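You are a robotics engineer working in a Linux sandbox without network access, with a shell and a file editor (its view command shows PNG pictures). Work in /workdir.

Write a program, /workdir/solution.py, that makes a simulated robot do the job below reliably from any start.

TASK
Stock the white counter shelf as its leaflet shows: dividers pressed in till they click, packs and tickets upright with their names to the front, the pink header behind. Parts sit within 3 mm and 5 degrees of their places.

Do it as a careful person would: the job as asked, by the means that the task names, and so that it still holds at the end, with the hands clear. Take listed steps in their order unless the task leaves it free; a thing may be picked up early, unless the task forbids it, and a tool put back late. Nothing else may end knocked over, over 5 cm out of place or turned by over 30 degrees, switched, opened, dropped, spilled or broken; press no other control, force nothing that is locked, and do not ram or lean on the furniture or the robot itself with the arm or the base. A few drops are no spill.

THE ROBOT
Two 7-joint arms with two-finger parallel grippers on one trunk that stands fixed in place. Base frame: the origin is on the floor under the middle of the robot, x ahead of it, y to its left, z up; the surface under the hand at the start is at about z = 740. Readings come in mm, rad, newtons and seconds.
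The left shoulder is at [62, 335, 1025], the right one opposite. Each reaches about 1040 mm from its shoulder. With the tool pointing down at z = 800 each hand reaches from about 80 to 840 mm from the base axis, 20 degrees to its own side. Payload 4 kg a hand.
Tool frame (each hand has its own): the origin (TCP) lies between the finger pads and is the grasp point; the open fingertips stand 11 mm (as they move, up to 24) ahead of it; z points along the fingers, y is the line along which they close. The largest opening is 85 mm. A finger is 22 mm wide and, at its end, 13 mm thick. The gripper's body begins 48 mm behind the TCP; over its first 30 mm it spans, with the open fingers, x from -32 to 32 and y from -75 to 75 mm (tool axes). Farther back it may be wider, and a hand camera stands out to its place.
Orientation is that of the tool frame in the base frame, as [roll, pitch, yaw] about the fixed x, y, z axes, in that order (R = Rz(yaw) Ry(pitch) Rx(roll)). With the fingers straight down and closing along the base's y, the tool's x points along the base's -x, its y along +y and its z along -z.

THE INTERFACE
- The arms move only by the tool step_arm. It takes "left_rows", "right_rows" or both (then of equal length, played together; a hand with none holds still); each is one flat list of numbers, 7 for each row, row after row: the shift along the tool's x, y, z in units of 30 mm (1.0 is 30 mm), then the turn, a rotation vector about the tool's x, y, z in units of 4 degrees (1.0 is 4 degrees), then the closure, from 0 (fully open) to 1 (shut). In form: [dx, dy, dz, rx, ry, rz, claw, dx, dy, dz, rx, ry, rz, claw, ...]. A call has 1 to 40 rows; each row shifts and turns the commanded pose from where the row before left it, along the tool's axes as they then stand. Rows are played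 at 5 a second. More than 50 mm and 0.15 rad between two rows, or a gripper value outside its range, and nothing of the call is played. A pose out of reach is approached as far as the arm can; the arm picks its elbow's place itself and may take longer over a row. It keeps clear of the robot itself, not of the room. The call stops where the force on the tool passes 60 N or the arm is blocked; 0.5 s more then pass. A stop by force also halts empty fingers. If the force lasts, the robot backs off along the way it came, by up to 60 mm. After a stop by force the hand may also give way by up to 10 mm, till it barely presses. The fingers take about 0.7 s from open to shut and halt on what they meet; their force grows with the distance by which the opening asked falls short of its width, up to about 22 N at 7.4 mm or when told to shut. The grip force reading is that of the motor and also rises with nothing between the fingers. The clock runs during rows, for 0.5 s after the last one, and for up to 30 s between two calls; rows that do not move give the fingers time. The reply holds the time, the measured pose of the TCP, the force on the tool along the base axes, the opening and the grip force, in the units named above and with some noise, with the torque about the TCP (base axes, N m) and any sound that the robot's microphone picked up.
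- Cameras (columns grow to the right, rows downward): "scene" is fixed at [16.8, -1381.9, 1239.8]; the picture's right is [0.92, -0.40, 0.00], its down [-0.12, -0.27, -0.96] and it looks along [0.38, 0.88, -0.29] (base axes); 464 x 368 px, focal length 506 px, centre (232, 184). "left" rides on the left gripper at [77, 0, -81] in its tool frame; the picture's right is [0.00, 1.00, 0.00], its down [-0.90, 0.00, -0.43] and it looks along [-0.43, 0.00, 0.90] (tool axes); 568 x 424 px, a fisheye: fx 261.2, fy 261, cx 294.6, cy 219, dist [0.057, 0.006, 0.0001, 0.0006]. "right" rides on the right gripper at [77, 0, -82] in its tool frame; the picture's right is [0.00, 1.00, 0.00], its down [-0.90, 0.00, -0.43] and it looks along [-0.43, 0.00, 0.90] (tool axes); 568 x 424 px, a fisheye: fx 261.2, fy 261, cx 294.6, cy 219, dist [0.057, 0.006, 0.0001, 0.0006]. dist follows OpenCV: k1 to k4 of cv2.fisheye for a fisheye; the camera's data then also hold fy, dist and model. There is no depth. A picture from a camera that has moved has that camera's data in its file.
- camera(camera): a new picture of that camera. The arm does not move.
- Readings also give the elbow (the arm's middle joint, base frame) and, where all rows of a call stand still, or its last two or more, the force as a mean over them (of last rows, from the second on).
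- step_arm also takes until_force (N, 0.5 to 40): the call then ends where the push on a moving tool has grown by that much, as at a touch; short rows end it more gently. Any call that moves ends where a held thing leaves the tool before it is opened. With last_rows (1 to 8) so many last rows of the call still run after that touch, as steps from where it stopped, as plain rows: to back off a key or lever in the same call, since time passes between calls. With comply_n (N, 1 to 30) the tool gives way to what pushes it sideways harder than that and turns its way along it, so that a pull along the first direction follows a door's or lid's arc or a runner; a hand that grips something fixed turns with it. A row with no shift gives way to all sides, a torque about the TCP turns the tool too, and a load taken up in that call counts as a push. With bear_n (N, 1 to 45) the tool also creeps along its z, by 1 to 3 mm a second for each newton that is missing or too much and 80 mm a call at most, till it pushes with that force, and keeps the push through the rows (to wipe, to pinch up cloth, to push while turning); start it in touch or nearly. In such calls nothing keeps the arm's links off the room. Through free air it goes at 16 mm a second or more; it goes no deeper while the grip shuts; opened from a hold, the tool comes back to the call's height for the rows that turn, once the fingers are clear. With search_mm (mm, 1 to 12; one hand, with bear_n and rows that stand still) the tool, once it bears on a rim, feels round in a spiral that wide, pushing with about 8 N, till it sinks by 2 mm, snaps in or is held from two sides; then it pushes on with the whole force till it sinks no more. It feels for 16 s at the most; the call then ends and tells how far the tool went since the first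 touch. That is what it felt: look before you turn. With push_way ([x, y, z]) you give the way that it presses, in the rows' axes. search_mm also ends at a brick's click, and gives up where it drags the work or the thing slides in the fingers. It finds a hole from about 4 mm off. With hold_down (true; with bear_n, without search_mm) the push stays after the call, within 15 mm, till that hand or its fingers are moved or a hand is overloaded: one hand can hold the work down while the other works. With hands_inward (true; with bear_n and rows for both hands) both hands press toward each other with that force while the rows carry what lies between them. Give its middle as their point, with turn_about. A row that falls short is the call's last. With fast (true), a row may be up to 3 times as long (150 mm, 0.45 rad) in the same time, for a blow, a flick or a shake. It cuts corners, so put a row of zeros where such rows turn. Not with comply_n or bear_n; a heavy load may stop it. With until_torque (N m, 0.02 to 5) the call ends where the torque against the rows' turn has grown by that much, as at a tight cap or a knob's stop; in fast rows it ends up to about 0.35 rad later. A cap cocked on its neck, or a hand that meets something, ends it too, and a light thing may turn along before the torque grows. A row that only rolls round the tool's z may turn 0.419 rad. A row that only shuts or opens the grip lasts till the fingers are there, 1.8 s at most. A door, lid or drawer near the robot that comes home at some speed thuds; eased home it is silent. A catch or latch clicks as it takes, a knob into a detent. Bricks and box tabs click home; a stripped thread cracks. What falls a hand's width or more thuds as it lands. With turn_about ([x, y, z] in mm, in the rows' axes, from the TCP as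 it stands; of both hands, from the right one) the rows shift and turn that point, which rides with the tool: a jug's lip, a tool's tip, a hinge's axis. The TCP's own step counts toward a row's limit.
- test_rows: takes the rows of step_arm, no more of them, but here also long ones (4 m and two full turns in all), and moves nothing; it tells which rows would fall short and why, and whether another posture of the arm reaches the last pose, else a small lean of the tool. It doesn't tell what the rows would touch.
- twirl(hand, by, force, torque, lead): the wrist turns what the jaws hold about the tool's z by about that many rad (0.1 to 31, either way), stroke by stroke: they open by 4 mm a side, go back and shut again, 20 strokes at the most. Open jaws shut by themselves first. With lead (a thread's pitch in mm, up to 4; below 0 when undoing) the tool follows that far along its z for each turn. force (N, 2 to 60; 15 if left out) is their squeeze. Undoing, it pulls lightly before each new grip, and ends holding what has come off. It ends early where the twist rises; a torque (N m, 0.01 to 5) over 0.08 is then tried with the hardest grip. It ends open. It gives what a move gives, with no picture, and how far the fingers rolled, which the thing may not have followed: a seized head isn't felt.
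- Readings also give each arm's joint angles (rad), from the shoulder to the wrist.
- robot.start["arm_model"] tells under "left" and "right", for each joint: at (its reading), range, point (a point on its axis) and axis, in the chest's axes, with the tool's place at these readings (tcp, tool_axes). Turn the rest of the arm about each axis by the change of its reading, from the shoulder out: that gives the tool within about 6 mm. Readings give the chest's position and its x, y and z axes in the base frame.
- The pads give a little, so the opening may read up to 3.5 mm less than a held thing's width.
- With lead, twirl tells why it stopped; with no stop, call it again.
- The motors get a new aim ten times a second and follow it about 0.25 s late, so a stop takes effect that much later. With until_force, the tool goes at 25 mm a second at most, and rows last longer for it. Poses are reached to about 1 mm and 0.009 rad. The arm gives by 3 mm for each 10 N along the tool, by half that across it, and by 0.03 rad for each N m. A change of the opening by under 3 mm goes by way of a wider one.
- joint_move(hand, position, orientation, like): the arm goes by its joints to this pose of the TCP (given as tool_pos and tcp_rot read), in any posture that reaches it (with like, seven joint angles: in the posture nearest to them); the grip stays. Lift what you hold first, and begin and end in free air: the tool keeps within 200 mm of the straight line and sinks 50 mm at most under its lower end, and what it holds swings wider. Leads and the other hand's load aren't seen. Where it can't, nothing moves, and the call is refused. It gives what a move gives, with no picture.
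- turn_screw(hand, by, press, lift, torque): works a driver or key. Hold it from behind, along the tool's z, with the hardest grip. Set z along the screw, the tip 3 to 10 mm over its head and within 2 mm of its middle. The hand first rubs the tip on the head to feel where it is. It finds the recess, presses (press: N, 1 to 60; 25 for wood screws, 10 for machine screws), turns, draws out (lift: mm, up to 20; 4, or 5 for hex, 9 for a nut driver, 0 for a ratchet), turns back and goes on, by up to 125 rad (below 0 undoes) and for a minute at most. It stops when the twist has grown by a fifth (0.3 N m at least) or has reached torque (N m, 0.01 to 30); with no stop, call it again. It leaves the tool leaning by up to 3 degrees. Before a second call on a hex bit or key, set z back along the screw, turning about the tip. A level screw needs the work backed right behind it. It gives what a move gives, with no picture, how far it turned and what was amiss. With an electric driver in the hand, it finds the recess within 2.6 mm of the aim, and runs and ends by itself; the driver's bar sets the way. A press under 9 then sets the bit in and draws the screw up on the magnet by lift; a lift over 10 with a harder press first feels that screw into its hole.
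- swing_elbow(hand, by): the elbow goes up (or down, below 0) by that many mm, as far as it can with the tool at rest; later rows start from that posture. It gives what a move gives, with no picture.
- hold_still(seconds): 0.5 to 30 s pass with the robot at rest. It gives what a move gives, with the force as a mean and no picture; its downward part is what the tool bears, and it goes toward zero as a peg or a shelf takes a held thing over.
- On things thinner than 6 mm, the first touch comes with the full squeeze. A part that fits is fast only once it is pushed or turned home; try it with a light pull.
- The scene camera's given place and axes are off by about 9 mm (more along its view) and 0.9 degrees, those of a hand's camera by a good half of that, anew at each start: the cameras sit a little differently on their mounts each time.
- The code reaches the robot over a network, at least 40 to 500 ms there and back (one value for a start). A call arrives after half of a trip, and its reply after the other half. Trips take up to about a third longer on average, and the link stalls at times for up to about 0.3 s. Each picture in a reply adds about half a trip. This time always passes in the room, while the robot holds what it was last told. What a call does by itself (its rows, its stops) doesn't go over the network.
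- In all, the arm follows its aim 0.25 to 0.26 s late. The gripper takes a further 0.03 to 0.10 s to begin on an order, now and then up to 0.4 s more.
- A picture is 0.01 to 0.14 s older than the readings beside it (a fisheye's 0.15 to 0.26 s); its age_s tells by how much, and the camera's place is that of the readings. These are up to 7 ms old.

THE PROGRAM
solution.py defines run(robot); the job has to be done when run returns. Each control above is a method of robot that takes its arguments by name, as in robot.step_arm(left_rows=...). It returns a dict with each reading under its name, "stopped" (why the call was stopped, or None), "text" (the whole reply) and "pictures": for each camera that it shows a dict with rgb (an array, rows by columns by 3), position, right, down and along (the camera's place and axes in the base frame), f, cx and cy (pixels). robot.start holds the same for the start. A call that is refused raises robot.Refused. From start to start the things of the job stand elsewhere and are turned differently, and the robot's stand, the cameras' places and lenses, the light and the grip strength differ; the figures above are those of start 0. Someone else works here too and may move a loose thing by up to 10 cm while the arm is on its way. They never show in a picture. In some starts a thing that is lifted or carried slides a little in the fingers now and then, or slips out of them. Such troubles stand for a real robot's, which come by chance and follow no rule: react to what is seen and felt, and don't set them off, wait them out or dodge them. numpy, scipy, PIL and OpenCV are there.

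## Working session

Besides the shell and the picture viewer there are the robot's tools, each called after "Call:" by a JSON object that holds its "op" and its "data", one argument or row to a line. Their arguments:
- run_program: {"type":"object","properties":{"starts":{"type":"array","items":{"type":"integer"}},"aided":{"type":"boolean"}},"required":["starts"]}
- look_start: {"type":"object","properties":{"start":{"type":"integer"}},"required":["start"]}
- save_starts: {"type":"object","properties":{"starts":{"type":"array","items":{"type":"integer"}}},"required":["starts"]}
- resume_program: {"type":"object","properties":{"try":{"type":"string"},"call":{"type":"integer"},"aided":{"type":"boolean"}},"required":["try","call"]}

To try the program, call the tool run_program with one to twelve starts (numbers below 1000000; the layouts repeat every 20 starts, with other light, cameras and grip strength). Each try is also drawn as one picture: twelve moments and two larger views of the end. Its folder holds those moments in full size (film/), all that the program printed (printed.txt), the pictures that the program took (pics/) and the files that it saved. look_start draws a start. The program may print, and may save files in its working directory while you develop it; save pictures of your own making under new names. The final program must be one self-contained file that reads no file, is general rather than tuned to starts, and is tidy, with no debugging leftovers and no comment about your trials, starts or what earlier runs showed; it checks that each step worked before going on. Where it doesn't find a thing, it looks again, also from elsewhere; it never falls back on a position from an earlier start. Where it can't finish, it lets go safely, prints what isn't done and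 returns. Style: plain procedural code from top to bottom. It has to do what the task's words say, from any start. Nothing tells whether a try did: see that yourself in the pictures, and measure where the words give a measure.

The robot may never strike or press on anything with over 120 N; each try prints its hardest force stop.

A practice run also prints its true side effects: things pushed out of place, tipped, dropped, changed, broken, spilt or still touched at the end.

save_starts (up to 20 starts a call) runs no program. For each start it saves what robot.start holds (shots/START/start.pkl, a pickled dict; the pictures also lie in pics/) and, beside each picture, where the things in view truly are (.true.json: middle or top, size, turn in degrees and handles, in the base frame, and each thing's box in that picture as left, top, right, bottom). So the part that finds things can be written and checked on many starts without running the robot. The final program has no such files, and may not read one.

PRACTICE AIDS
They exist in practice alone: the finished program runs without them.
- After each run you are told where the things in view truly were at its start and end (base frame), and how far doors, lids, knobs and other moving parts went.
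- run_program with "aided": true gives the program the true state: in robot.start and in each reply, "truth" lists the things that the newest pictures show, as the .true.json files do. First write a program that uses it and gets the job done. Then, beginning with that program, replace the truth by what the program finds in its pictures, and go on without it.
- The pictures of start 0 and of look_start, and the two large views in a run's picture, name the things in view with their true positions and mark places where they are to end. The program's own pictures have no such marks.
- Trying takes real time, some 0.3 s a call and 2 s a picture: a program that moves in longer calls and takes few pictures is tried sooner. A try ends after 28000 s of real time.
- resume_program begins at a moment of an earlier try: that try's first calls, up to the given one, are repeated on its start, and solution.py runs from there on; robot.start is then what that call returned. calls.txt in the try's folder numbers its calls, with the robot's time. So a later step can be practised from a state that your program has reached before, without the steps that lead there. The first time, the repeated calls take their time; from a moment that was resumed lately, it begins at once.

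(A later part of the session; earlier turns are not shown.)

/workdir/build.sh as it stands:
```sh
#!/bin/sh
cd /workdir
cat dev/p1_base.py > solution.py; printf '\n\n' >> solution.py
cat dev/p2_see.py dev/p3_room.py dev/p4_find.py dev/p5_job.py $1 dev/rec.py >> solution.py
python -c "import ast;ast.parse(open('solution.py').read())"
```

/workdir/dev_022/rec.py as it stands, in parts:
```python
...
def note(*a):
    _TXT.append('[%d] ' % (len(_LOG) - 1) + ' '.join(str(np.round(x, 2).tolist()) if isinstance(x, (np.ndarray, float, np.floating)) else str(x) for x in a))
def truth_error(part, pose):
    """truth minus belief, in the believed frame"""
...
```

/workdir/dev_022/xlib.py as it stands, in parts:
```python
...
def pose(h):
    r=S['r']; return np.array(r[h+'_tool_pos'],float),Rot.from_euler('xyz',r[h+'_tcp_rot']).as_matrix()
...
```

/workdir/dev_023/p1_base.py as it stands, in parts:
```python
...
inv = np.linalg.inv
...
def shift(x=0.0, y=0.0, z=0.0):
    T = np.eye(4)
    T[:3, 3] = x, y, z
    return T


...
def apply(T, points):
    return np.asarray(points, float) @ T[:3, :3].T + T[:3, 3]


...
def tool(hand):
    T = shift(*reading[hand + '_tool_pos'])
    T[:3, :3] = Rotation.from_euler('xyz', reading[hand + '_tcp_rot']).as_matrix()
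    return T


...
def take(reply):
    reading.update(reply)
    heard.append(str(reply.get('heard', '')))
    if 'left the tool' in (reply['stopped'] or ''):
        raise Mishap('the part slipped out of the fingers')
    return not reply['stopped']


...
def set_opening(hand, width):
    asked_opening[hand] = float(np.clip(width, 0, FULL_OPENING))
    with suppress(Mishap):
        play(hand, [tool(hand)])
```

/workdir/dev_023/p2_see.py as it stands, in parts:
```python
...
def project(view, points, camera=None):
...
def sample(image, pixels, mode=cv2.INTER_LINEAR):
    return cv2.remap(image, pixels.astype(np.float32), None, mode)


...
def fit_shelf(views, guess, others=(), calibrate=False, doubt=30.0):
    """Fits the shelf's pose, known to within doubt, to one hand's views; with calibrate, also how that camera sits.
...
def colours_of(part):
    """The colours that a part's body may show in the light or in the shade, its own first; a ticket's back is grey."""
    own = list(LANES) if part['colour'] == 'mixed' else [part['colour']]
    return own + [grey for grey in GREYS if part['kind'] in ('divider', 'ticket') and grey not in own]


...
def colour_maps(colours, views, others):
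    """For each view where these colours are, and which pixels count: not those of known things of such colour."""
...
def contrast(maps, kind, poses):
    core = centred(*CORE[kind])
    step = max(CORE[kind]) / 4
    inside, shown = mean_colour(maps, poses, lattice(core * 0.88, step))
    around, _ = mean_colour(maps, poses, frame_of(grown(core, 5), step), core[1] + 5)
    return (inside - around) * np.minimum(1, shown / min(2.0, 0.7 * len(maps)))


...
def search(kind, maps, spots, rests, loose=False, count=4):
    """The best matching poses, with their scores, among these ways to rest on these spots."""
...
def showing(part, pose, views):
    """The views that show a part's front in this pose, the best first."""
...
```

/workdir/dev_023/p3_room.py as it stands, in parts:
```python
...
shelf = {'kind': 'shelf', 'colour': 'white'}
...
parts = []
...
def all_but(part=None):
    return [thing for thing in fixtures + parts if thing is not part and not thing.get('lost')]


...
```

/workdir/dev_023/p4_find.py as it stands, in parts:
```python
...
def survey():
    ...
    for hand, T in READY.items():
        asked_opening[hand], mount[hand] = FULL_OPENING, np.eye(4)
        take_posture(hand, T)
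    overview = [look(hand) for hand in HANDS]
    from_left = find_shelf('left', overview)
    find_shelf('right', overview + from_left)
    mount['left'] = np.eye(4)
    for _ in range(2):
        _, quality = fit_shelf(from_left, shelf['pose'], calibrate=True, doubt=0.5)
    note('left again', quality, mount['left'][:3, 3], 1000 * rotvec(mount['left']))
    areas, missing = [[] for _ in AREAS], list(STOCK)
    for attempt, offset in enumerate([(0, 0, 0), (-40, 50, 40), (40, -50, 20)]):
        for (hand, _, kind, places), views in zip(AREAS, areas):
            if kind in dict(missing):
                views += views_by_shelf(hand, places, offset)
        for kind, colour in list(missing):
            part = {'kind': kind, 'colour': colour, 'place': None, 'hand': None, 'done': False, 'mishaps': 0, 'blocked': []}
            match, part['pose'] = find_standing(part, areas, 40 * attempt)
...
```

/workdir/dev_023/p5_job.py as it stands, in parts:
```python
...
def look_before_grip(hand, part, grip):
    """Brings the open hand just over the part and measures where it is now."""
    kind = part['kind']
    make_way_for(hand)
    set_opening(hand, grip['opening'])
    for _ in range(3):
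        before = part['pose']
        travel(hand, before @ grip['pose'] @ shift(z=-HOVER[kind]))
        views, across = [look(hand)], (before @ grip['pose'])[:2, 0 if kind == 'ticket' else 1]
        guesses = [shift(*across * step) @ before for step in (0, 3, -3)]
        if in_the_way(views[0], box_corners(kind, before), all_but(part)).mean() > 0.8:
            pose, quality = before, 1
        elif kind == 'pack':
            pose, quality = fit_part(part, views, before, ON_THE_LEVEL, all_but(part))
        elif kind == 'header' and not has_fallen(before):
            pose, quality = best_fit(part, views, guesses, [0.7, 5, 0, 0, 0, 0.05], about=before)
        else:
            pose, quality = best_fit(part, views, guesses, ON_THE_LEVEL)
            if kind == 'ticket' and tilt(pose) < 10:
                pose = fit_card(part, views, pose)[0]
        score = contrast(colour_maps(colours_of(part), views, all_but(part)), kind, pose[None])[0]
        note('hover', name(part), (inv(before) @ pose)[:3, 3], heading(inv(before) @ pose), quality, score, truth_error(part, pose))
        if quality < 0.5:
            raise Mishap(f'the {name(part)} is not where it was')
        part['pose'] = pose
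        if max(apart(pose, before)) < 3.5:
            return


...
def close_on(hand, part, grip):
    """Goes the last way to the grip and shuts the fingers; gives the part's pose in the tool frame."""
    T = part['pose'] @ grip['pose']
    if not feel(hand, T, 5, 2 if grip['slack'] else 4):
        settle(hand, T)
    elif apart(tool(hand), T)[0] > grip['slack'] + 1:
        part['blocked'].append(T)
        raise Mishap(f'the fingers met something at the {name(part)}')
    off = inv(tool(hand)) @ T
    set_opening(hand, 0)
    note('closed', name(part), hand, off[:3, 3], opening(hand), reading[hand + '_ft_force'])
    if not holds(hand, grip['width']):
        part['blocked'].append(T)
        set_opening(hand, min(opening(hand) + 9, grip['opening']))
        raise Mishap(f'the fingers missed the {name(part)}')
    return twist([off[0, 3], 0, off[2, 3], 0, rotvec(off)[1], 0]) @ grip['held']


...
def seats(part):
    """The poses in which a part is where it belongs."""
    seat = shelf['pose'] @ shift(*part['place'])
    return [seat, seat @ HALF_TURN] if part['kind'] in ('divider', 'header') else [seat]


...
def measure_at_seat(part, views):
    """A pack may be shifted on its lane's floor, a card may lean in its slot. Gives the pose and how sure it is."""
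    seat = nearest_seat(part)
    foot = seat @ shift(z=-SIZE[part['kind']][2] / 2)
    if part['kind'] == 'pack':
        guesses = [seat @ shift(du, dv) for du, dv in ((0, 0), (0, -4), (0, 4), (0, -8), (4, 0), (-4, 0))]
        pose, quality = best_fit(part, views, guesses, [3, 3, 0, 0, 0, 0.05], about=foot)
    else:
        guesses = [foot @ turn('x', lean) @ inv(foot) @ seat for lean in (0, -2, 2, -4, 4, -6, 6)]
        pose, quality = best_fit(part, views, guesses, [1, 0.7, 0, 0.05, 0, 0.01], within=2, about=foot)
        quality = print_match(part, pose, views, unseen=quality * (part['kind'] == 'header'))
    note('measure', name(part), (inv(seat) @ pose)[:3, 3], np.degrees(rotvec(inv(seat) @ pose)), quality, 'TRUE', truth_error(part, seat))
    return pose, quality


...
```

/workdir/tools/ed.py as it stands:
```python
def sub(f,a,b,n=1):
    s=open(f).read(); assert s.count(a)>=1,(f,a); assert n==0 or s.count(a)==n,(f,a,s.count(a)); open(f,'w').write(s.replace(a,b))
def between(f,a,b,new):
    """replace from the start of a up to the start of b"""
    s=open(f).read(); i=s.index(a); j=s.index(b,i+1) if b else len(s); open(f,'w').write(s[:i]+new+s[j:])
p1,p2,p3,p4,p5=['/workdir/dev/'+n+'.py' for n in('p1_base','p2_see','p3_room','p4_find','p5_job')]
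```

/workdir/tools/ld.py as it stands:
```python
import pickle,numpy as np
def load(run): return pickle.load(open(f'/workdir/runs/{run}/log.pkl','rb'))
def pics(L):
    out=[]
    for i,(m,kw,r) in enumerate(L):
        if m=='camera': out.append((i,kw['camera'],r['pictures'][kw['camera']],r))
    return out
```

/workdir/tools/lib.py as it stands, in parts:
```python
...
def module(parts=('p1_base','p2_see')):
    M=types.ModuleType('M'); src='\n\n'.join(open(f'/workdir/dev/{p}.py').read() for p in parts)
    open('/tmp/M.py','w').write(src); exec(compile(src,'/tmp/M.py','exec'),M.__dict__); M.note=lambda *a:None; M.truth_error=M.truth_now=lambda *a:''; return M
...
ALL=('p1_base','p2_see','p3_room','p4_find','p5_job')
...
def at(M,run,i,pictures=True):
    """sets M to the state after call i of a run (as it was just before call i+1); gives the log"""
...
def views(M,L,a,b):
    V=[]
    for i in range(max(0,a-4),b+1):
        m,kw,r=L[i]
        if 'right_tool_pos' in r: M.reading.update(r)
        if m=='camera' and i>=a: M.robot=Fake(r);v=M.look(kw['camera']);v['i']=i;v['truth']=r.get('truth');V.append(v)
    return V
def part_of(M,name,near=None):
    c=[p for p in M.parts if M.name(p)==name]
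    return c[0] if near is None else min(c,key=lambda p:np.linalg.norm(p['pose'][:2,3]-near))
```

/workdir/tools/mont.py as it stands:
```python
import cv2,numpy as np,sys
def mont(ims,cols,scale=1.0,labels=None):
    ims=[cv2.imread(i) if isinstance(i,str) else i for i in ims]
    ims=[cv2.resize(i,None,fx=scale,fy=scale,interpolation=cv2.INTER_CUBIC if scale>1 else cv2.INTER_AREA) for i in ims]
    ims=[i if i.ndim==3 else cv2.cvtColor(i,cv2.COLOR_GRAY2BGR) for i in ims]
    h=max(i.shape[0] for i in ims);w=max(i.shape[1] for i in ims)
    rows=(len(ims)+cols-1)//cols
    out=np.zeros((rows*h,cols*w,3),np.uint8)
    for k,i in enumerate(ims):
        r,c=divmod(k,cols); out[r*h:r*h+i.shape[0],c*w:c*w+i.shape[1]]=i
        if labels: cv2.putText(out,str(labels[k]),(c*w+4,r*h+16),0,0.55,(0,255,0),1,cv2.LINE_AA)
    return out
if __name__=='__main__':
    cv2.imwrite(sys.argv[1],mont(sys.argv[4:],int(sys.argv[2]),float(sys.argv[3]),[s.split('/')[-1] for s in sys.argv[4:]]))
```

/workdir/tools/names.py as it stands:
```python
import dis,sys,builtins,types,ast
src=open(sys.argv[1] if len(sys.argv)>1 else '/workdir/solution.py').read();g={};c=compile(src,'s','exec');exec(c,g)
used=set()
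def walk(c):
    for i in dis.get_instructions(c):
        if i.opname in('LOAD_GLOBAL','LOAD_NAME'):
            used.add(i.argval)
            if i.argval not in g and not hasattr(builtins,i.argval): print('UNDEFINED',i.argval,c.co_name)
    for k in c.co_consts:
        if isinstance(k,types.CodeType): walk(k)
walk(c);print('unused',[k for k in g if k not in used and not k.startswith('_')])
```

```bash
cd /workdir; for s in 6 19; do echo == $s; grep -A60 "missed the white ticket" runs/023_start$s/notes.txt | grep -v "route\|fits\|print hits\|   >>\|by print\|match \|neighb" | cut -c1-200 | head -22; done; grep -h "again" runs/023_start*/notes.txt | grep -v left | cut -c1-150
```

```text
== 6
[219] MISHAP the fingers missed the white ticket
[230] again white ticket [413.94, 46.5, 748.14] 90.85 111.47 0.97 T[-0.5, 1.0, 0.5] y-1 t108
[234] hover white ticket [-0.62, 0.74, -1.87] 0.05 0.71 0.97 T[0.1, 0.3, 2.4] y-1 t108
[237] closed white ticket left [-0.87, -1.34, 0.75] 55.7 [0.8, 2.3, 10.4]
[241] set down True [0.77, -2.5, -0.2] T[1.2, -5.5, 1.2] y-1 t107
[253] again white ticket [465.43, 43.97, 742.01] -70.51 88.87 0.93 T[-0.0, 1.0, 0.6] y-19 t90
[257] hover white ticket [-1.59, -0.0, -0.76] -0.0 0.8 0.98 T[1.6, 1.0, 1.3] y-19 t90
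[260] closed white ticket left [0.68, 0.33, 0.66] 36.1 [-1.4, 1.5, 7.1]
[264] meeting [473.25, -20.0, 850.0] 0 [0.0, -3.5, 27.0] -140.35 53.92
[270] closed white ticket right [-0.39, 0.65, 0.23] 56.1 [0.4, -0.6, 0.7]
[288] mouth white ticket 0 0 11.08 [-0.54, 0.99, 11.06] [0.5, -0.3, 1.6] T[-0.7, 3.4, 11.0] y0 t0
[289]   then -0.12 [-0.45, 3.73, -0.12] T[-0.6, 5.4, 0.0] y0 t0
[298] shelf check [-0.54, 0.67] 0.13 0.81
[298] measure white ticket [-0.16, 1.89, -0.08] [-5.28, -0.01, 0.22] 0.6399999856948853 TRUE T[-0.2, 5.0, 0.0] y0 t0
[301] hover white ticket [0.87, 1.9, 0.18] 0.07 0.86 0.35 T[-0.9, 1.2, 0.2] y-0 t0
[303] closed white ticket right [-0.17, -0.19, -0.57] 55.9 [-0.3, -0.2, -0.4]
[309] mouth white ticket 0 0 11.27 [0.64, -0.18, 11.26] [0.4, 0.3, 1.3] T[0.7, 2.0, 11.0] y0 t5
[310]   then 0.27 [-0.29, -3.37, 0.21] T[-0.5, -1.9, 0.0] y0 t5
[316] shelf check [0.08, -0.09] 0.01 0.74
[316] measure white ticket [-0.31, 0.02, -0.01] [-1.37, -0.0, 0.13] 0.8799999952316284 TRUE T[-0.5, 0.2, 0.0] y0 t0
[319] hover black ticket [-0.29, -0.02, 0.0] 0.05 1.0 0.74 T[-0.4, 0.2, 0.0] y-0 t0
[325] closed black ticket right [0.61, 0.03, -0.6] 55.9 [0.5, -0.4, 0.2]
== 19
[205] MISHAP the fingers missed the white ticket
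[216] again white ticket [312.75, -29.41, 747.8] 89.21 109.62 0.95 T[0.5, 0.7, 0.6] y-4 t106
[220] hover white ticket [0.76, -0.09, 0.32] -0.08 0.71 0.95 T[-0.2, 0.8, 0.2] y-4 t106
[222] closed white ticket left [0.06, -0.11, 1.12] 55.8 [0.9, 0.5, 8.5]
[229] set down True [0.33, -2.25, 1.07] T[0.6, -5.5, 0.3] y-4 t106
[241] again white ticket [350.21, -23.9, 741.77] -121.71 89.33 0.9 T[1.1, 0.8, -0.1] y27 t90
[245] hover white ticket [-0.04, 0.02, 1.41] -0.0 0.93 0.96 T[1.1, 0.8, -1.5] y27 t90
[248] closed white ticket left [-0.32, 0.2, 0.86] 35.9 [-1.9, 1.0, 8.0]
[252] meeting [420.0, -20.0, 850.0] 0 [0.0, -3.5, 27.0] -136.35 50.27
[260] closed white ticket right [0.15, 0.08, 0.18] 56.0 [-0.4, 1.2, 1.1]
[272] mouth white ticket 0 0 11.12 [-0.09, 0.54, 11.12] [-0.3, 0.5, 0.6] T[-0.6, 2.5, 11.0] y1 t0
[273]   then 0.32 [0.89, -2.01, 0.32] T[1.3, 0.3, 0.0] y-0 t0
[282] shelf check [-0.06, -0.43] -0.02 0.72
[282] measure white ticket [0.03, 0.28, -0.0] [-0.96, -0.0, 0.12] 0.9599999785423279 TRUE T[0.4, 0.8, 0.0] y-0 t0
[285] hover black ticket [-0.87, -0.23, 0.0] 0.05 0.98 0.61 T[1.1, 0.2, 0.0] y-0 t0
[291] closed black ticket right [-0.21, 0.8, -0.3] 55.8 [-0.3, -3.0, 0.2]
[291] PRACTICE DROP black ticket 10 [292.81, -40.2, 820.1]
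[292] MISHAP practice drop
[293] DROPPED black ticket [299.87, -92.28, 818.8] 0.0 NOW [241.0, -41.0, 741.0] yaw -72.0 tilt 90
[159] again blue ticket [397.53, -116.48, 758.0] -89.01 0.0 0.91 T[0.5, 0.5, 0.0] y0 t0
[200] again white ticket [286.27, 49.93, 771.75] -89.83 13.28 0.89 T[0.9, 0.7, 0.5] y-0 t13
[240] again black ticket [286.43, 123.7, 766.0] -89.98 0.0 0.74 T[0.7, 0.6, 0.0] y-0 t0
[249] again black ticket [286.66, 123.3, 766.0] -89.57 0.0 0.72 T[0.3, 0.3, 0.0] y-0 t0
[286] again yellow ticket [326.2, 75.16, 742.16] 42.31 92.4 0.98 T[0.1, -1.2, -0.7] y48 t90
[295] again yellow ticket [326.31, 74.66, 741.58] 70.53 91.02 0.91 T[-0.3, -0.6, -0.7] y19 t90
[319] again yellow ticket [350.32, 73.89, 741.37] 87.04 92.15 0.91 T[-0.1, -0.4, -0.7] y3 t90
[383] again pink header [330.08, -328.13, 771.0] -89.64 0.0 0.94 T[-0.1, -0.1, 0.0] y-0 t0
[392] again pink header [329.88, -327.93, 771.0] -89.64 0.0 0.93 T[0.1, 0.1, 0.0] y-0 t0
[154] again blue ticket [464.34, -197.65, 758.0] -89.03 0.0 0.86 T[1.3, -0.4, 0.0] y0 t0
[171]    >> stopped in row 3 (right hand): it sank and bears again, or is held from two sides; the com ['the right tool went since the first touch: [-
[197] again white ticket [485.47, -60.62, 758.0] -88.3 0.0 0.9 T[0.4, -0.5, 0.0] y-1 t0
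[234] again black ticket [387.49, 23.56, 766.0] -90.07 0.0 0.75 T[0.6, -0.5, 0.0] y0 t0
[248]    >> stopped in row 3 (right hand): it sank and bears again, or is held from two sides; the com ['the right tool went since the first touch: [-
[276] again yellow ticket [465.28, -49.48, 758.0] -89.85 0.0 0.78 T[0.5, -0.3, 0.0] y-0 t0
[285] again yellow ticket [465.47, -49.44, 758.0] -89.91 0.0 0.71 T[0.6, -0.5, 0.0] y-0 t0
[300]    >> stopped in row 3 (right hand): it sank and bears again, or is held from two sides; the com ['the right tool went since the first touch: [-
[325] again pink header [392.89, -525.5, 778.88] -89.92 0.0 0.92 T[0.5, -0.9, 0.1] y-0 t0
[145] again blue ticket [301.82, -30.38, 765.46] -88.79 0.0 0.91 T[-0.4, -0.8, 0.5] y-0 t0
[187] again white ticket [287.48, 47.28, 766.0] -89.6 0.0 0.91 T[0.3, -0.5, 0.0] y-0 t0
[212]    >> stopped in row 3 (right hand): it sank and bears again, or is held from two sides; the com ['the right tool went since the first touch: [-
[237] again black ticket [303.02, 12.8, 758.0] -85.59 0.0 0.68 T[-0.3, -1.0, 8.0] y-2 t0
[259] again black ticket [324.61, -82.43, 742.03] 40.96 97.03 0.89 T[0.8, -1.0, 0.3] y13 t90
[268] again black ticket [323.92, -83.06, 741.15] 67.2 95.25 0.88 T[-0.1, -0.2, -0.0] y-13 t90
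[295] again black ticket [334.17, -136.95, 741.23] 49.56 96.04 0.82 T[0.1, -0.2, 0.1] y4 t90
[363] again yellow ticket [291.14, 188.86, 777.91] -90.36 0.0 0.88 T[-0.1, -1.1, 0.1] y0 t0
[372] again yellow ticket [291.41, 188.72, 777.83] -90.15 0.0 0.87 T[-0.3, -1.4, 0.2] y0 t0
[419] again pink header [307.26, -395.53, 779.06] -90.14 0.0 0.95 T[-0.5, -0.3, -0.1] y0 t0
[428] again pink header [307.74, -395.52, 778.7] -90.18 0.0 0.94 T[-0.5, -0.7, 0.3] y0 t0
[153] again blue ticket [302.52, -142.99, 766.05] -89.81 0.0 0.97 T[1.0, 0.5, -0.1] y-0 t0
[169]    >> stopped in row 3 (right hand): it sank and bears again, or is held from two sides; the com ['the right tool went since the first touch: [-
[197] again white ticket [313.45, -29.52, 748.04] 90.69 109.43 0.95 T[0.4, 0.8, 0.9] y-6 t106
[216] again white ticket [312.75, -29.41, 747.8] 89.21 109.62 0.95 T[0.5, 0.7, 0.6] y-4 t106
[241] again white ticket [350.21, -23.9, 741.77] -121.71 89.33 0.9 T[1.1, 0.8, -0.1] y27 t90
[273]    >> stopped in row 3 (right hand): it sank and bears again, or is held from two sides; the com ['the right tool went since the first touch: [-
[304] again black ticket [240.39, -39.76, 742.46] 78.55 95.39 0.89 T[1.3, -1.5, -0.0] y29 t90
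[313] again black ticket [240.78, -39.97, 741.01] 17.23 90.0 0.86 T[1.0, -0.0, 0.1] y-89 t90
[336] again black ticket [321.65, -244.37, 741.26] -64.19 83.53 0.77 T[1.3, -0.4, 1.1] y-8 t90
[368]    >> stopped in row 3 (right hand): it sank and bears again, or is held from two sides; the com ['the right tool went since the first touch: [1
[396] again yellow ticket [286.4, 90.37, 772.55] -90.52 15.45 0.84 T[0.5, 0.6, 0.3] y-0 t15
[450] again pink header [364.2, -377.27, 771.0] -90.15 0.0 0.64 T[-0.3, -0.2, 0.0] y0 t0
[459] again pink header [364.42, -376.81, 771.0] -90.09 0.0 0.62 T[0.2, -0.4, 0.0] y0 t0
[141] again blue ticket [389.28, -116.15, 758.0] -90.29 0.0 0.88 T[-0.2, 0.7, 0.0] y0 t0
[150] again blue ticket [389.69, -116.81, 758.0] -90.38 0.0 0.94 T[-0.8, 0.3, 0.0] y0 t0
[192] again white ticket [448.74, -5.67, 742.13] -80.54 86.21 0.93 T[-0.7, 1.2, 0.2] y-10 t90
[226]    >> stopped in row 3 (right hand): it sank and bears again, or is held from two sides; the com ['the right tool went since the first touch: [-
[275] again yellow ticket [352.14, 69.9, 765.75] -89.85 0.0 0.79 T[-0.1, 0.9, 0.3] y-0 t0
[313] again pink header [379.95, -461.48, 746.33] 89.83 97.45 0.95 T[-0.5, -0.8, 1.0] y0 t99
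[322] again pink header [380.49, -461.04, 746.4] 89.78 98.82 0.99 T[-0.0, -0.7, 0.4] y0 t99
[341] again pink header [390.24, -461.44, 742.17] -85.61 88.42 0.97 T[-0.4, 0.2, 0.8] y-4 t90
[357] again pink header [402.05, -460.13, 741.53] -53.03 89.86 0.91 T[-0.1, -0.5, -0.0] y-35 t90
[372] again pink header [404.63, -480.63, 741.38] 86.33 91.13 0.94 T[-0.6, -0.6, 0.4] y6 t90
[393] again pink header [357.06, -271.99, 741.34] 114.49 90.26 0.94 T[-0.5, -0.7, 0.8] y38 t90
[169] again blue ticket [386.89, -27.59, 766.0] -89.81 0.0 0.84 T[-0.6, 0.1, 0.0] y-0 t0
[211] again white ticket [415.35, 46.73, 747.98] 90.16 111.15 0.96 T[-0.3, 1.0, 0.0] y-0 t107
[230] again white ticket [413.94, 46.5, 748.14] 90.85 111.47 0.97 T[-0.5, 1.0, 0.5] y-1 t108
[253] again white ticket [465.43, 43.97, 742.01] -70.51 88.87 0.93 T[-0.0, 1.0, 0.6] y-19 t90
[289]    >> stopped in row 3 (right hand): it sank and bears again, or is held from two sides; the com ['the right tool went since the first touch: [2
[310]    >> stopped in row 3 (right hand): it sank and bears again, or is held from two sides; the com ['the right tool went since the first touch: [-
[338] again black ticket [388.33, 124.16, 763.14] -88.7 0.0 0.75 T[1.1, -1.4, 2.9] y-1 t0
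[347] again black ticket [386.87, 122.95, 766.0] -89.13 0.0 0.69 T[-0.1, 0.1, 0.0] y-1 t0
[403] again pink header [449.95, -277.35, 771.0] -90.38 0.0 0.93 T[-0.4, 0.0, 0.0] y0 t0
[412] again pink header [449.95, -277.19, 771.0] -90.4 0.0 0.93 T[-0.2, 0.0, 0.0] y0 t0
```

```bash
cd /workdir/tools; cat > t43.py <<'EOF'
"""the last look at each ticket and the header, per run"""
from lib import *
M=module(ALL);rows=[]
for run in sys.argv[1:]:
    L=load(run);n=len(L)-1;L=at(M,run,n);cams=[i for i,x in enumerate(L) if x[0]=='camera'];V=views(M,L,cams[-6],n);row=[]
    for c in list(M.LANES):
        p=part_of(M,c+' ticket');pose=M.seats(p)[0];v=(M.showing(p,pose,V) or V)[0]
        g=np.dstack(np.broadcast_arrays(np.arange(-45,45,.4),-1.5,np.arange(28,-18,-.4)[:,None]))
        row.append(M.sample(v['picture']['rgb'],M.project(v,M.apply(pose,g)),cv2.INTER_CUBIC)[...,::-1])
    rows.append(np.hstack(row))
cv2.imwrite('/workdir/view/a.png',np.vstack(rows))
EOF
OMP_NUM_THREADS=1 python t43.py 023_start15 023_start3 023_start6 023_start10 023_start12 023_start19
```

```text
(no output)
```

View /workdir/view/a.png

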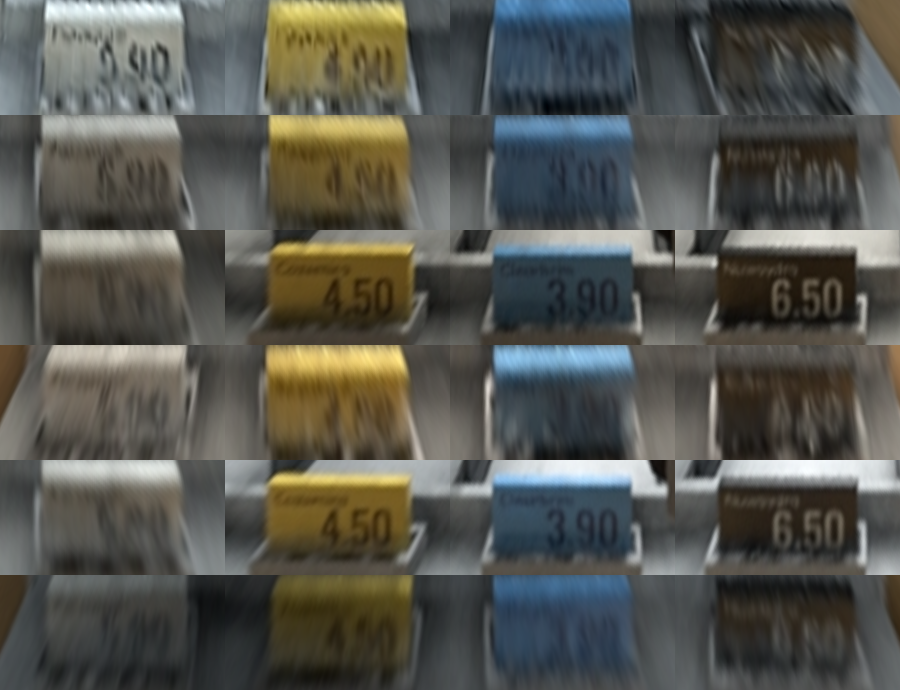

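```bash
cd /workdir/tools; cat > t44.py <<'EOF'
import re,sys,glob,ast
for f in sorted(glob.glob('/workdir/runs/02[1-9]_start*/notes.txt')):
    lines=open(f).read().split('\n')
    for i,l in enumerate(lines):
        if '] meeting' in l:
            left=[x for x in lines[:i] if '] closed' in x and ' left ' in x][-1]
            again=[x for x in lines[:i] if '] again' in x][-1]
            nxt=[x for x in lines[i:] if '] mouth' in x or 'MISHAP' in x or 'set down' in x]
            if not nxt or 'mouth' not in nxt[0] or 'ticket' not in nxt[0]: continue
            right=[x for x in lines[i:] if '] closed' in x][0]
            m=re.search(r'mouth (\w+ \w+) \S+ \S+ (\S+) (\[.*?\]) \[.*?\] T(\[.*?\]) (y\S+) (t\S+)',nxt[0])
            if not m: continue
            b,t=ast.literal_eval(m[3]),ast.literal_eval(m[4])
            print(f.split('/')[3],l.split()[0],m[1],'gap',m[2],'err',[round(y-x,1) for x,y in zip(b,t)],m[5],m[6],'| L',left.split('left')[1],'| R',right.split('right')[1][:26],'|',l.split('] ')[3] if 0 else l[l.rfind(']')+1:], again.split('] ')[2].split()[:2])
EOF
python t44.py
```

```text
021_start3 [539] blue ticket gap 0.61 err [0.2, -2.3, -0.6] y-0 t0 | L  [-1.05, -0.1, 2.33] 35.8 [-0.8, 0.7, 5.9] | R  [0.17, -0.2, -0.11] 55.9  |  42.26 52.02 ['-91.48', '84.55']
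022_start14 [662] white ticket gap 10.85 err [-0.5, 1.2, 0.2] y-0 t0 | L  [0.19, -0.37, 0.64] 36.1 [-2.4, 1.5, 7.1] | R  [0.1, 0.71, 0.25] 55.9 [2 |  38.82 54.93 ['-145.27', '90.4']
022_start17 [481] black ticket gap 11.3 err [-0.3, 0.7, -0.3] y-2 t0 | L  [0.52, 0.35, 2.03] 35.9 [-1.6, 1.5, 8.1] | R  [0.06, 0.28, -0.6] 55.7 [ |  -137.25 51.1 ['-7.94', '89.82']
022_start5 [626] black ticket gap 11.29 err [0.1, -2.6, -0.3] y-2 t0 | L  [0.64, 1.12, 2.87] 36.2 [-0.1, 1.7, 6.4] | R  [0.03, 0.18, -0.39] 55.7  |  41.25 53.17 ['-86.5', '84.16']
023_start10 [331] yellow ticket gap 1.21 err [0.4, -2.0, -1.2] y-1 t0 | L  [0.35, 0.18, 1.62] 36.0 [-3.0, 3.0, 11.4] | R  [-0.07, 0.45, 0.39] 55.7  |  43.64 50.75 ['87.04', '92.15']
023_start15 [307] black ticket gap 0.31 err [0.5, -1.6, -0.3] y-0 t0 | L  [-2.64, -0.29, 3.26] 36.1 [-0.4, 1.3, 2.4] | R  [-0.36, -0.08, -0.21] 56. |  43.37 50.69 ['49.56', '96.04']
023_start19 [252] white ticket gap 11.12 err [-0.5, 2.0, -0.1] y1 t0 | L  [-0.32, 0.2, 0.86] 35.9 [-1.9, 1.0, 8.0] | R  [0.15, 0.08, 0.18] 56.0 [ |  -136.35 50.27 ['-121.71', '89.33']
023_start19 [347] black ticket gap 11.31 err [0.1, -1.2, -0.3] y-1 t0 | L  [-0.97, -0.42, 3.27] 36.0 [-0.2, 0.9, 6.6] | R  [-0.71, -0.12, 0.29] 56.3 |  43.51 50.62 ['-64.19', '83.53']
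023_start3 [203] white ticket gap 11.07 err [0.4, 2.2, -0.1] y-1 t1 | L  [0.29, 0.53, 1.47] 36.0 [-2.1, -0.6, 6.7] | R  [-0.09, -0.06, -0.17] 55. |  -137.66 51.37 ['-80.54', '86.21']
023_start6 [264] white ticket gap 11.08 err [-0.2, 2.4, -0.1] y0 t0 | L  [0.68, 0.33, 0.66] 36.1 [-1.4, 1.5, 7.1] | R  [-0.39, 0.65, 0.23] 56.1  |  -140.35 53.92 ['-70.51', '88.87']
```

```bash
cd /workdir/tools; cat > t45.py <<'EOF'
import re,sys,glob,ast,pickle,numpy as np
np.set_printoptions(suppress=True,precision=2)
for f in sorted(glob.glob('/workdir/runs/02[1-9]_start*/notes.txt')):
    lines=open(f).read().split('\n');S=None
    for i,l in enumerate(lines):
        if '] meeting' in l:
            nxt=[x for x in lines[i:] if '] mouth' in x or 'MISHAP' in x or 'set down' in x]
            if not nxt or 'mouth' not in nxt[0]: continue
            m=re.search(r'mouth (\w+ \w+|divider) \S+ \S+ (\S+) (\[.*?\]) \[.*?\] T(\[.*?\]) (y\S+) (t\S+)',nxt[0])
            if not m: continue
            S=S or pickle.load(open(f.replace('notes.txt','states.pkl'),'rb'))
            k=int(l.split()[0][1:-1]);p=[p for p in S[k]['parts'] if p['hand']=='left'][0]
            b,t=ast.literal_eval(m[3]),ast.literal_eval(m[4])
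            print(f.split('/')[3],k,m[1],'err',[round(y-x,1) for x,y in zip(b,t)],m[5],m[6],'tool z in part',p['held'][2,:3],'part in tool',p['held'][:3,3])
EOF
python t45.py
```

```text
021_start11 270 divider err [96.3, -0.6, -0.4] y1 t0 tool z in part [1. 0. 0.] part in tool [28.8   0.   11.28]
021_start3 539 blue ticket err [0.2, -2.3, -0.6] y-0 t0 tool z in part [-0. -1.  0.] part in tool [-1.01  0.   19.51]
021_start3 829 pink header err [0.5, 0.3, -0.2] y-0 t0 tool z in part [ 0. -1.  0.] part in tool [50.17  0.   14.52]
022_start14 662 white ticket err [-0.5, 1.2, 0.2] y-0 t0 tool z in part [0. 1. 0.] part in tool [ 0.21  0.   19.4 ]
022_start17 481 black ticket err [-0.3, 0.7, -0.3] y-2 t0 tool z in part [0. 1. 0.] part in tool [ 0.45  0.   20.86]
022_start17 562 pink header err [-1.2, 0.2, -0.2] y-0 t0 tool z in part [-0.  1.  0.] part in tool [-49.99   0.    12.61]
022_start2 828 pink header err [0.9, 0.0, -0.2] y-0 t0 tool z in part [-0.  1.  0.] part in tool [72.49  0.   13.21]
022_start5 626 black ticket err [0.1, -2.6, -0.3] y-2 t0 tool z in part [-0. -1.  0.] part in tool [ 0.71  0.   19.93]
022_start8 750 pink header err [-0.5, -0.2, -0.2] y-0 t0 tool z in part [0. 1. 0.] part in tool [50.08  0.   12.09]
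023_start10 331 yellow ticket err [0.4, -2.0, -1.2] y-1 t0 tool z in part [-0. -1.  0.] part in tool [ 0.39  0.   19.83]
023_start15 307 black ticket err [0.5, -1.6, -0.3] y-0 t0 tool z in part [-0. -1.  0.] part in tool [-2.63  0.   20.25]
023_start19 252 white ticket err [-0.5, 2.0, -0.1] y1 t0 tool z in part [0. 1. 0.] part in tool [-0.36  0.   19.53]
023_start19 347 black ticket err [0.1, -1.2, -0.3] y-1 t0 tool z in part [ 0. -1.  0.] part in tool [-0.99  0.   20.13]
023_start3 203 white ticket err [0.4, 2.2, -0.1] y-1 t1 tool z in part [-0.  1.  0.] part in tool [ 0.32  0.   19.17]
023_start3 405 pink header err [1.1, 0.3, 0.3] y-0 t0 tool z in part [0. 1. 0.] part in tool [49.82  0.   13.36]
023_start6 264 white ticket err [-0.2, 2.4, -0.1] y0 t0 tool z in part [-0.  1.  0.] part in tool [ 0.73  0.   19.19]
```

```bash
cd /workdir/tools; cat > t46.py <<'EOF'
from lib import *
for run,k in (('023_start6',260),('023_start19',248),('023_start15',303),('023_start10',327)):
    L=load(run)
    txt=[l for l in open(f'/workdir/runs/{run}/notes.txt') if 'closed' in l and ' left ' in l and 'ticket' in l]
    k=min((int(l.split()[0][1:-1]) for l in txt),key=lambda i:abs(i-k))
    for i in range(k-2,k+1):
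        r=L[i][2];print(run,i,r['left_tool_pos'],r['left_gripper_width'],r['left_ft_force'])
EOF
python t46.py
```

```text
023_start6 258 [464.9, 46.4, 761.2] 47.9 [-2.1, 0.0, 2.6]
023_start6 259 [465.0, 46.1, 761.2] 47.9 [-2.2, 1.3, 4.7]
023_start6 260 [465.0, 45.4, 762.9] 36.1 [-1.4, 1.5, 7.1]
023_start19 246 [351.8, -24.4, 761.2] 47.9 [-0.6, 0.6, 3.3]
023_start19 247 [351.8, -24.2, 761.3] 48.3 [-0.7, 0.9, 5.0]
023_start19 248 [351.9, -25.3, 763.1] 35.9 [-1.9, 1.0, 8.0]
023_start15 300 [332.4, -139.5, 761.5] 47.9 [-0.3, 0.4, 0.5]
023_start15 301 [332.5, -139.4, 761.5] 47.9 [0.6, -0.7, 0.3]
023_start15 302 [332.4, -140.1, 763.2] 36.1 [-0.4, 1.3, 2.4]
023_start10 325 [351.9, 76.7, 761.2] 48.2 [-0.8, -0.2, 2.3]
023_start10 326 [352.0, 76.7, 761.2] 48.4 [-1.5, 2.2, 7.6]
023_start10 327 [352.5, 75.8, 763.0] 36.0 [-3.0, 3.0, 11.4]
```

```bash
cd /workdir/tools; cat > e24.py <<'EOF'
from ed import *
sub(p5,'''    off = inv(tool(hand)) @ T
    set_opening(hand, 0)
''','''    set_opening(hand, 0)
    off = inv(tool(hand)) @ T
''')
sub(p5,'''for lean in (0, -2, 2, -4, 4, -6, 6)]
''','''for lean in (0, -2, 2, -4, 4, -6, 6)] + [seat @ shift(y=6)]
''')
sub(p5,"a card may lean in its slot. Gives","a card may lean in its slot or stand behind it. Gives")
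EOF
python e24.py; cat t37.py; OMP_NUM_THREADS=1 python t37.py "ticket" 023_start6 023_start12 | cut -c1-220
```

```text
"""offline: measure_at_seat again for each recorded measure"""
from lib import *
import re,time,ast
M=module(ALL);N=[];M.note=lambda *a:N.append(a)
def measures(run,word):
    seen={}
    for l in open(f'/workdir/runs/{run}/notes.txt'):
        m=re.match(r'\[(\d+)\] measure (\w+ \w+) (\[.*?\]) (\[.*?\]) (\S+) TRUE T(\[.*?\])?',l)
        if m and re.search(word,m[2]):
            i=int(m[1]);L=at(M,run,i)
            cams=[j for j in range(i-9,i+1) if L[j][0]=='camera']
            full=sum(x.startswith('[%d] measure'%i) for x in open(f'/workdir/runs/{run}/notes.txt'))>3
            cams=cams[-4 if full else -2:];V=views(M,L,cams[0],i)
            c=[p for p in M.parts if M.name(p)==m[2] and p['place'] and M.is_in_shelf(p)]
            if not c: continue
            if full:
                k=seen.get((i,m[2]),0);seen[(i,m[2])]=k+1;p=c[min(k,len(c)-1)]
            else: p=min(c,key=lambda p:np.linalg.norm(p['pose'][0,3]-35-V[0]['tool'][0,3]))
            seat=M.nearest_seat(p)
            tr=[t for v in V for t in (v['truth'] or []) if p['kind'] in t['name'] and p['colour'] in t['name']]
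            if not tr: continue
            t=min(tr,key=lambda t:np.linalg.norm(t['centre']-seat[:3,3]))
            yield i,p,V,full,seat,M.apply(M.inv(seat),t['centre']),t,float(m[5])
if __name__=='__main__':
  E=[]
  for run in sys.argv[2:]:
    for i,p,V,full,seat,true,t,q0 in measures(run,sys.argv[1]):
        pose,q=M.measure_at_seat(p,V);off=(M.inv(seat)@pose)[:3,3];e=(off-true)[:2];E.append(np.r_[e,q])
        if p['kind']=='pack':
            if abs(e).max()>1.7 or q<0.55: print(run,i,M.name(p),full,off.round(1),'true',true.round(1),'%.2f %.2f'%(q,q0),N[-2][1].round(2),flush=True)
        else:
            known=M.lettering(p['face'])[2:-2,2:-2];r=[]
            for v in M.showing(p,pose,V):
                s=M.lettering(M.face_tones(p['kind'],v,pose[None])[0]);r.append((round(float(cv2.matchTemplate(s,known,cv2.TM_CCOEFF_NORMED).max()),2),round(float(s[2:-2,2:-2].std()/known.std()),2)))
            print(run[4:],i,M.name(p),int(full),e.round(1),t['yaw'],'%.2f'%q,r,flush=True)
  E=np.array(E);print(len(E),E.mean(0),E.std(0))
start6 189 blue ticket 0 [ 0.6 -0.3] -88.0 0.92 [(0.92, 1.01), (0.89, 0.9)]
start6 298 white ticket 0 [0.1 0.9] -88.0 0.85 [(0.85, 0.97), (0.85, 0.87)]
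start6 316 white ticket 0 [ 0.2 -0.1] -88.0 0.88 [(0.88, 1.04), (0.87, 0.95)]
start6 367 black ticket 0 [0.5 0.1] -88.0 0.93 [(0.89, 0.81), (0.93, 0.73)]
start6 384 yellow ticket 0 [-0.1 -0. ] -88.0 0.93 [(0.93, 0.97), (0.9, 0.8)]
start6 442 white ticket 1 [ 0.4 -0.2] -88.0 0.74 [(0.65, 0.6), (0.74, 0.61), (0.69, 0.59)]
start6 442 blue ticket 1 [ 0.6 -0.2] -88.0 0.54 [(0.52, 0.65), (0.54, 0.7), (0.22, 0.91)]
start6 442 black ticket 1 [0.6 0.3] -88.0 0.72 [(0.84, 0.47), (0.65, 0.32), (0.41, 0.31)]
start6 446 black ticket 0 [ 0.6 -0.1] -88.0 0.89 [(0.89, 0.83)]
start6 446 yellow ticket 0 [-0.4  0.1] -88.0 0.90 [(0.9, 0.83)]
start12 177 blue ticket 0 [-0.8  0.4] -90.0 0.81 [(0.81, 0.78), (0.74, 0.7)]
start12 215 white ticket 0 [-0.7  0.1] -90.0 0.93 [(0.93, 0.99), (0.93, 0.92)]
start12 254 black ticket 0 [-1.   0.6] -90.0 0.96 [(0.94, 0.61), (0.96, 0.61)]
start12 306 yellow ticket 0 [-0.8  0.6] -90.0 0.95 [(0.95, 0.95), (0.91, 0.79)]
start12 361 blue ticket 1 [-0.7  0.4] -90.0 0.70 [(0.7, 0.67), (0.69, 0.59), (0.67, 0.47)]
start12 361 white ticket 1 [-0.6  0.4] -90.0 0.69 [(0.69, 0.6), (0.68, 0.54), (0.69, 0.52)]
start12 361 black ticket 1 [-0.5  2.1] -90.0 0.41 [(0.51, 0.34), (0.72, 0.27), (0.4, 0.29)]
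start12 365 black ticket 0 [-1.1  1.3] -90.0 0.94 [(0.94, 0.62)]
start12 365 yellow ticket 0 [-1.4  0.3] -90.0 0.93 [(0.93, 0.83)]
19 [-0.239  0.342  0.822] [0.652 0.559 0.149]
```

```bash
cd /workdir/tools; cat > e25.py <<'EOF'
from ed import *
sub(p4,'''        _, quality = fit_shelf(from_left, shelf['pose'], calibrate=True, doubt=0.5)
    note('left again', quality, mount''','''        fit_shelf(from_left, shelf['pose'], calibrate=True, doubt=0.5)
    note('left again', mount''')
sub(p5,'''        score = contrast(colour_maps(colours_of(part), views, all_but(part)), kind, pose[None])[0]
''','')
sub(p5,"quality, score, truth_error(part, pose))","quality, truth_error(part, pose))")
EOF
python e25.py; cd ..; cat > final.sh <<'EOF'
#!/bin/sh
cd /workdir
{ cat dev/p0_head.py dev/p1_base.py; printf '\n\n'; cat dev/p2_see.py dev/p3_room.py dev/p4_find.py dev/p5_job.py; } | grep -v '^ *note(' > ${1:-solution.py}
python -c "import ast;ast.parse(open('${1:-solution.py}').read())"
EOF
chmod +x final.sh; cat > dev/p0_head.py <<'EOF'
"""Stocks the counter shelf: dividers, packs, tickets and header, in that order.

The hand cameras first find the shelf and the parts. The right hand puts each part in by feel, and the
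result is checked by click or by picture. The left hand fetches what the right one cannot reach or
take. A part that has been moved or has fallen is looked for and taken anew.

Lengths are in mm; poses are 4 x 4 matrices, in the base frame unless said otherwise.
"""
EOF
./final.sh /tmp/final.py; python tools/names.py /tmp/final.py; wc /tmp/final.py; grep -n "note\|truth" /tmp/final.py; awk 'length>135' /tmp/final.py | wc -l; python -m pyflakes /tmp/final.py 2>&1 | head; cat tools/check.py
```

```text
unused ['run']
 1849 11740 88436 /tmp/final.py
3
python3.13: No module named pyflakes
"""end accuracy from the truth of aided runs (small.pkl), or from the text of a run_program reply"""
import re,ast,sys
import numpy as np
LANES={'white':-144,'yellow':-48,'blue':48,'black':144}
def places(n):
    u=LANES.get(n.split()[0])
    if 'shelf' in n: return [(0,-2,45)]
    if 'divider' in n: return [(96,0,37),(0,0,37),(-96,0,37)]
    if 'pack' in n: return [(u,29,56),(u,-29,56)]
    if 'ticket' in n: return [(u,-75,29)]
    return [(0,68,106)]
def judge(things):
    sh=[t for t in things if 'shelf' in t['name']][0]
    x=np.array([*sh['centre'][:2],np.radians(sh['yaw'])])
    def local(x,t):
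        c,s=np.cos(x[2]),np.sin(x[2]);d=np.subtract(t['centre'][:2],x[:2])
        p=np.array([c*d[0]+s*d[1],-s*d[0]+c*d[1],t['centre'][2]-740]);return min((p-q for q in places(t['name'])),key=np.linalg.norm)
    from scipy.optimize import least_squares
    W=lambda n:2.0 if 'shelf' in n else 1.7 if 'divider' in n else 1.0 if 'ticket' in n else 0.8 if 'header' in n else 0.3
    x=least_squares(lambda x:np.r_[np.concatenate([W(t['name'])*local(x,t)[:2] for t in things]),(np.degrees(x[2])-sh['yaw'])*1.5],x,loss='soft_l1').x
    out=[]
    for t in things:
        a=t['yaw']-np.degrees(x[2]);a=(a+90)%180-90 if 'divider' in t['name'] or 'header' in t['name'] else (a+180)%360-180
        out.append((t['name'],local(x,t),a,t.get('tilt',0),t))
    return x,out
def report(label,things):
    x,out=judge(things);w=max(out,key=lambda o:np.linalg.norm(o[1]));a=max(out,key=lambda o:max(abs(o[2]),o[3]))
    bad=[(o[0],o[1].round(1).tolist(),round(o[2],1),o[3]) for o in out if np.linalg.norm(o[1])>2.4 or max(abs(o[2]),o[3])>3.5]
    print(label,len(out),'things; worst %.1f mm (%s), %.1f deg (%s)'%(np.linalg.norm(w[1]),w[0],max(abs(a[2]),a[3]),a[0]),bad or '')
    return x,out
def final_truth(L):
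    d=[]
    for m,kw,r in reversed(L[-16:]):
        for t in r.get('truth',[]):
            if not any(u['name']==t['name'] and np.linalg.norm(np.subtract(u['centre'],t['centre']))<20 for u in d): d.append(t)
    return d
if __name__=='__main__':
    from small import *
    rows=[]
    for run in runs(sys.argv[1]):
        x,out=report(run,final_truth(small(run)))
        if 'stocked' not in open(f'/workdir/runs/{run}/printed.txt').read(): continue
        ms=[(m[1],ast.literal_eval(m[2])) for l in open(f'/workdir/runs/{run}/notes.txt') for m in [re.match(r'\[\d+\] measure (\w+) pack (\[.*?\]).*',l)] if m][:-8]
        for c in LANES:
            two=sorted([o for o in out if o[0]==c+' travel pack'],key=lambda o:-o[4]['centre'][0])
            mine=[m[1] for m in ms if m[0]==c]
            rows.append((*two[0][1][:2],*two[1][1][:2],*(np.array(mine[-1][:2])-two[1][1][:2])))
    r=np.array(rows);print('rear u v, front u v, measured-true (front) u v');print(r.mean(0).round(2),r.std(0).round(2))
```

```bash
cd /workdir; ./build.sh; python tools/names.py; mkdir -p dev_024; cp dev/p*.py dev_024/; df -h /workdir | tail -1; du -sh runs
```

```text
unused []
/dev/vda        252G  6.7G   75G   9% /
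5.1G	runs
```

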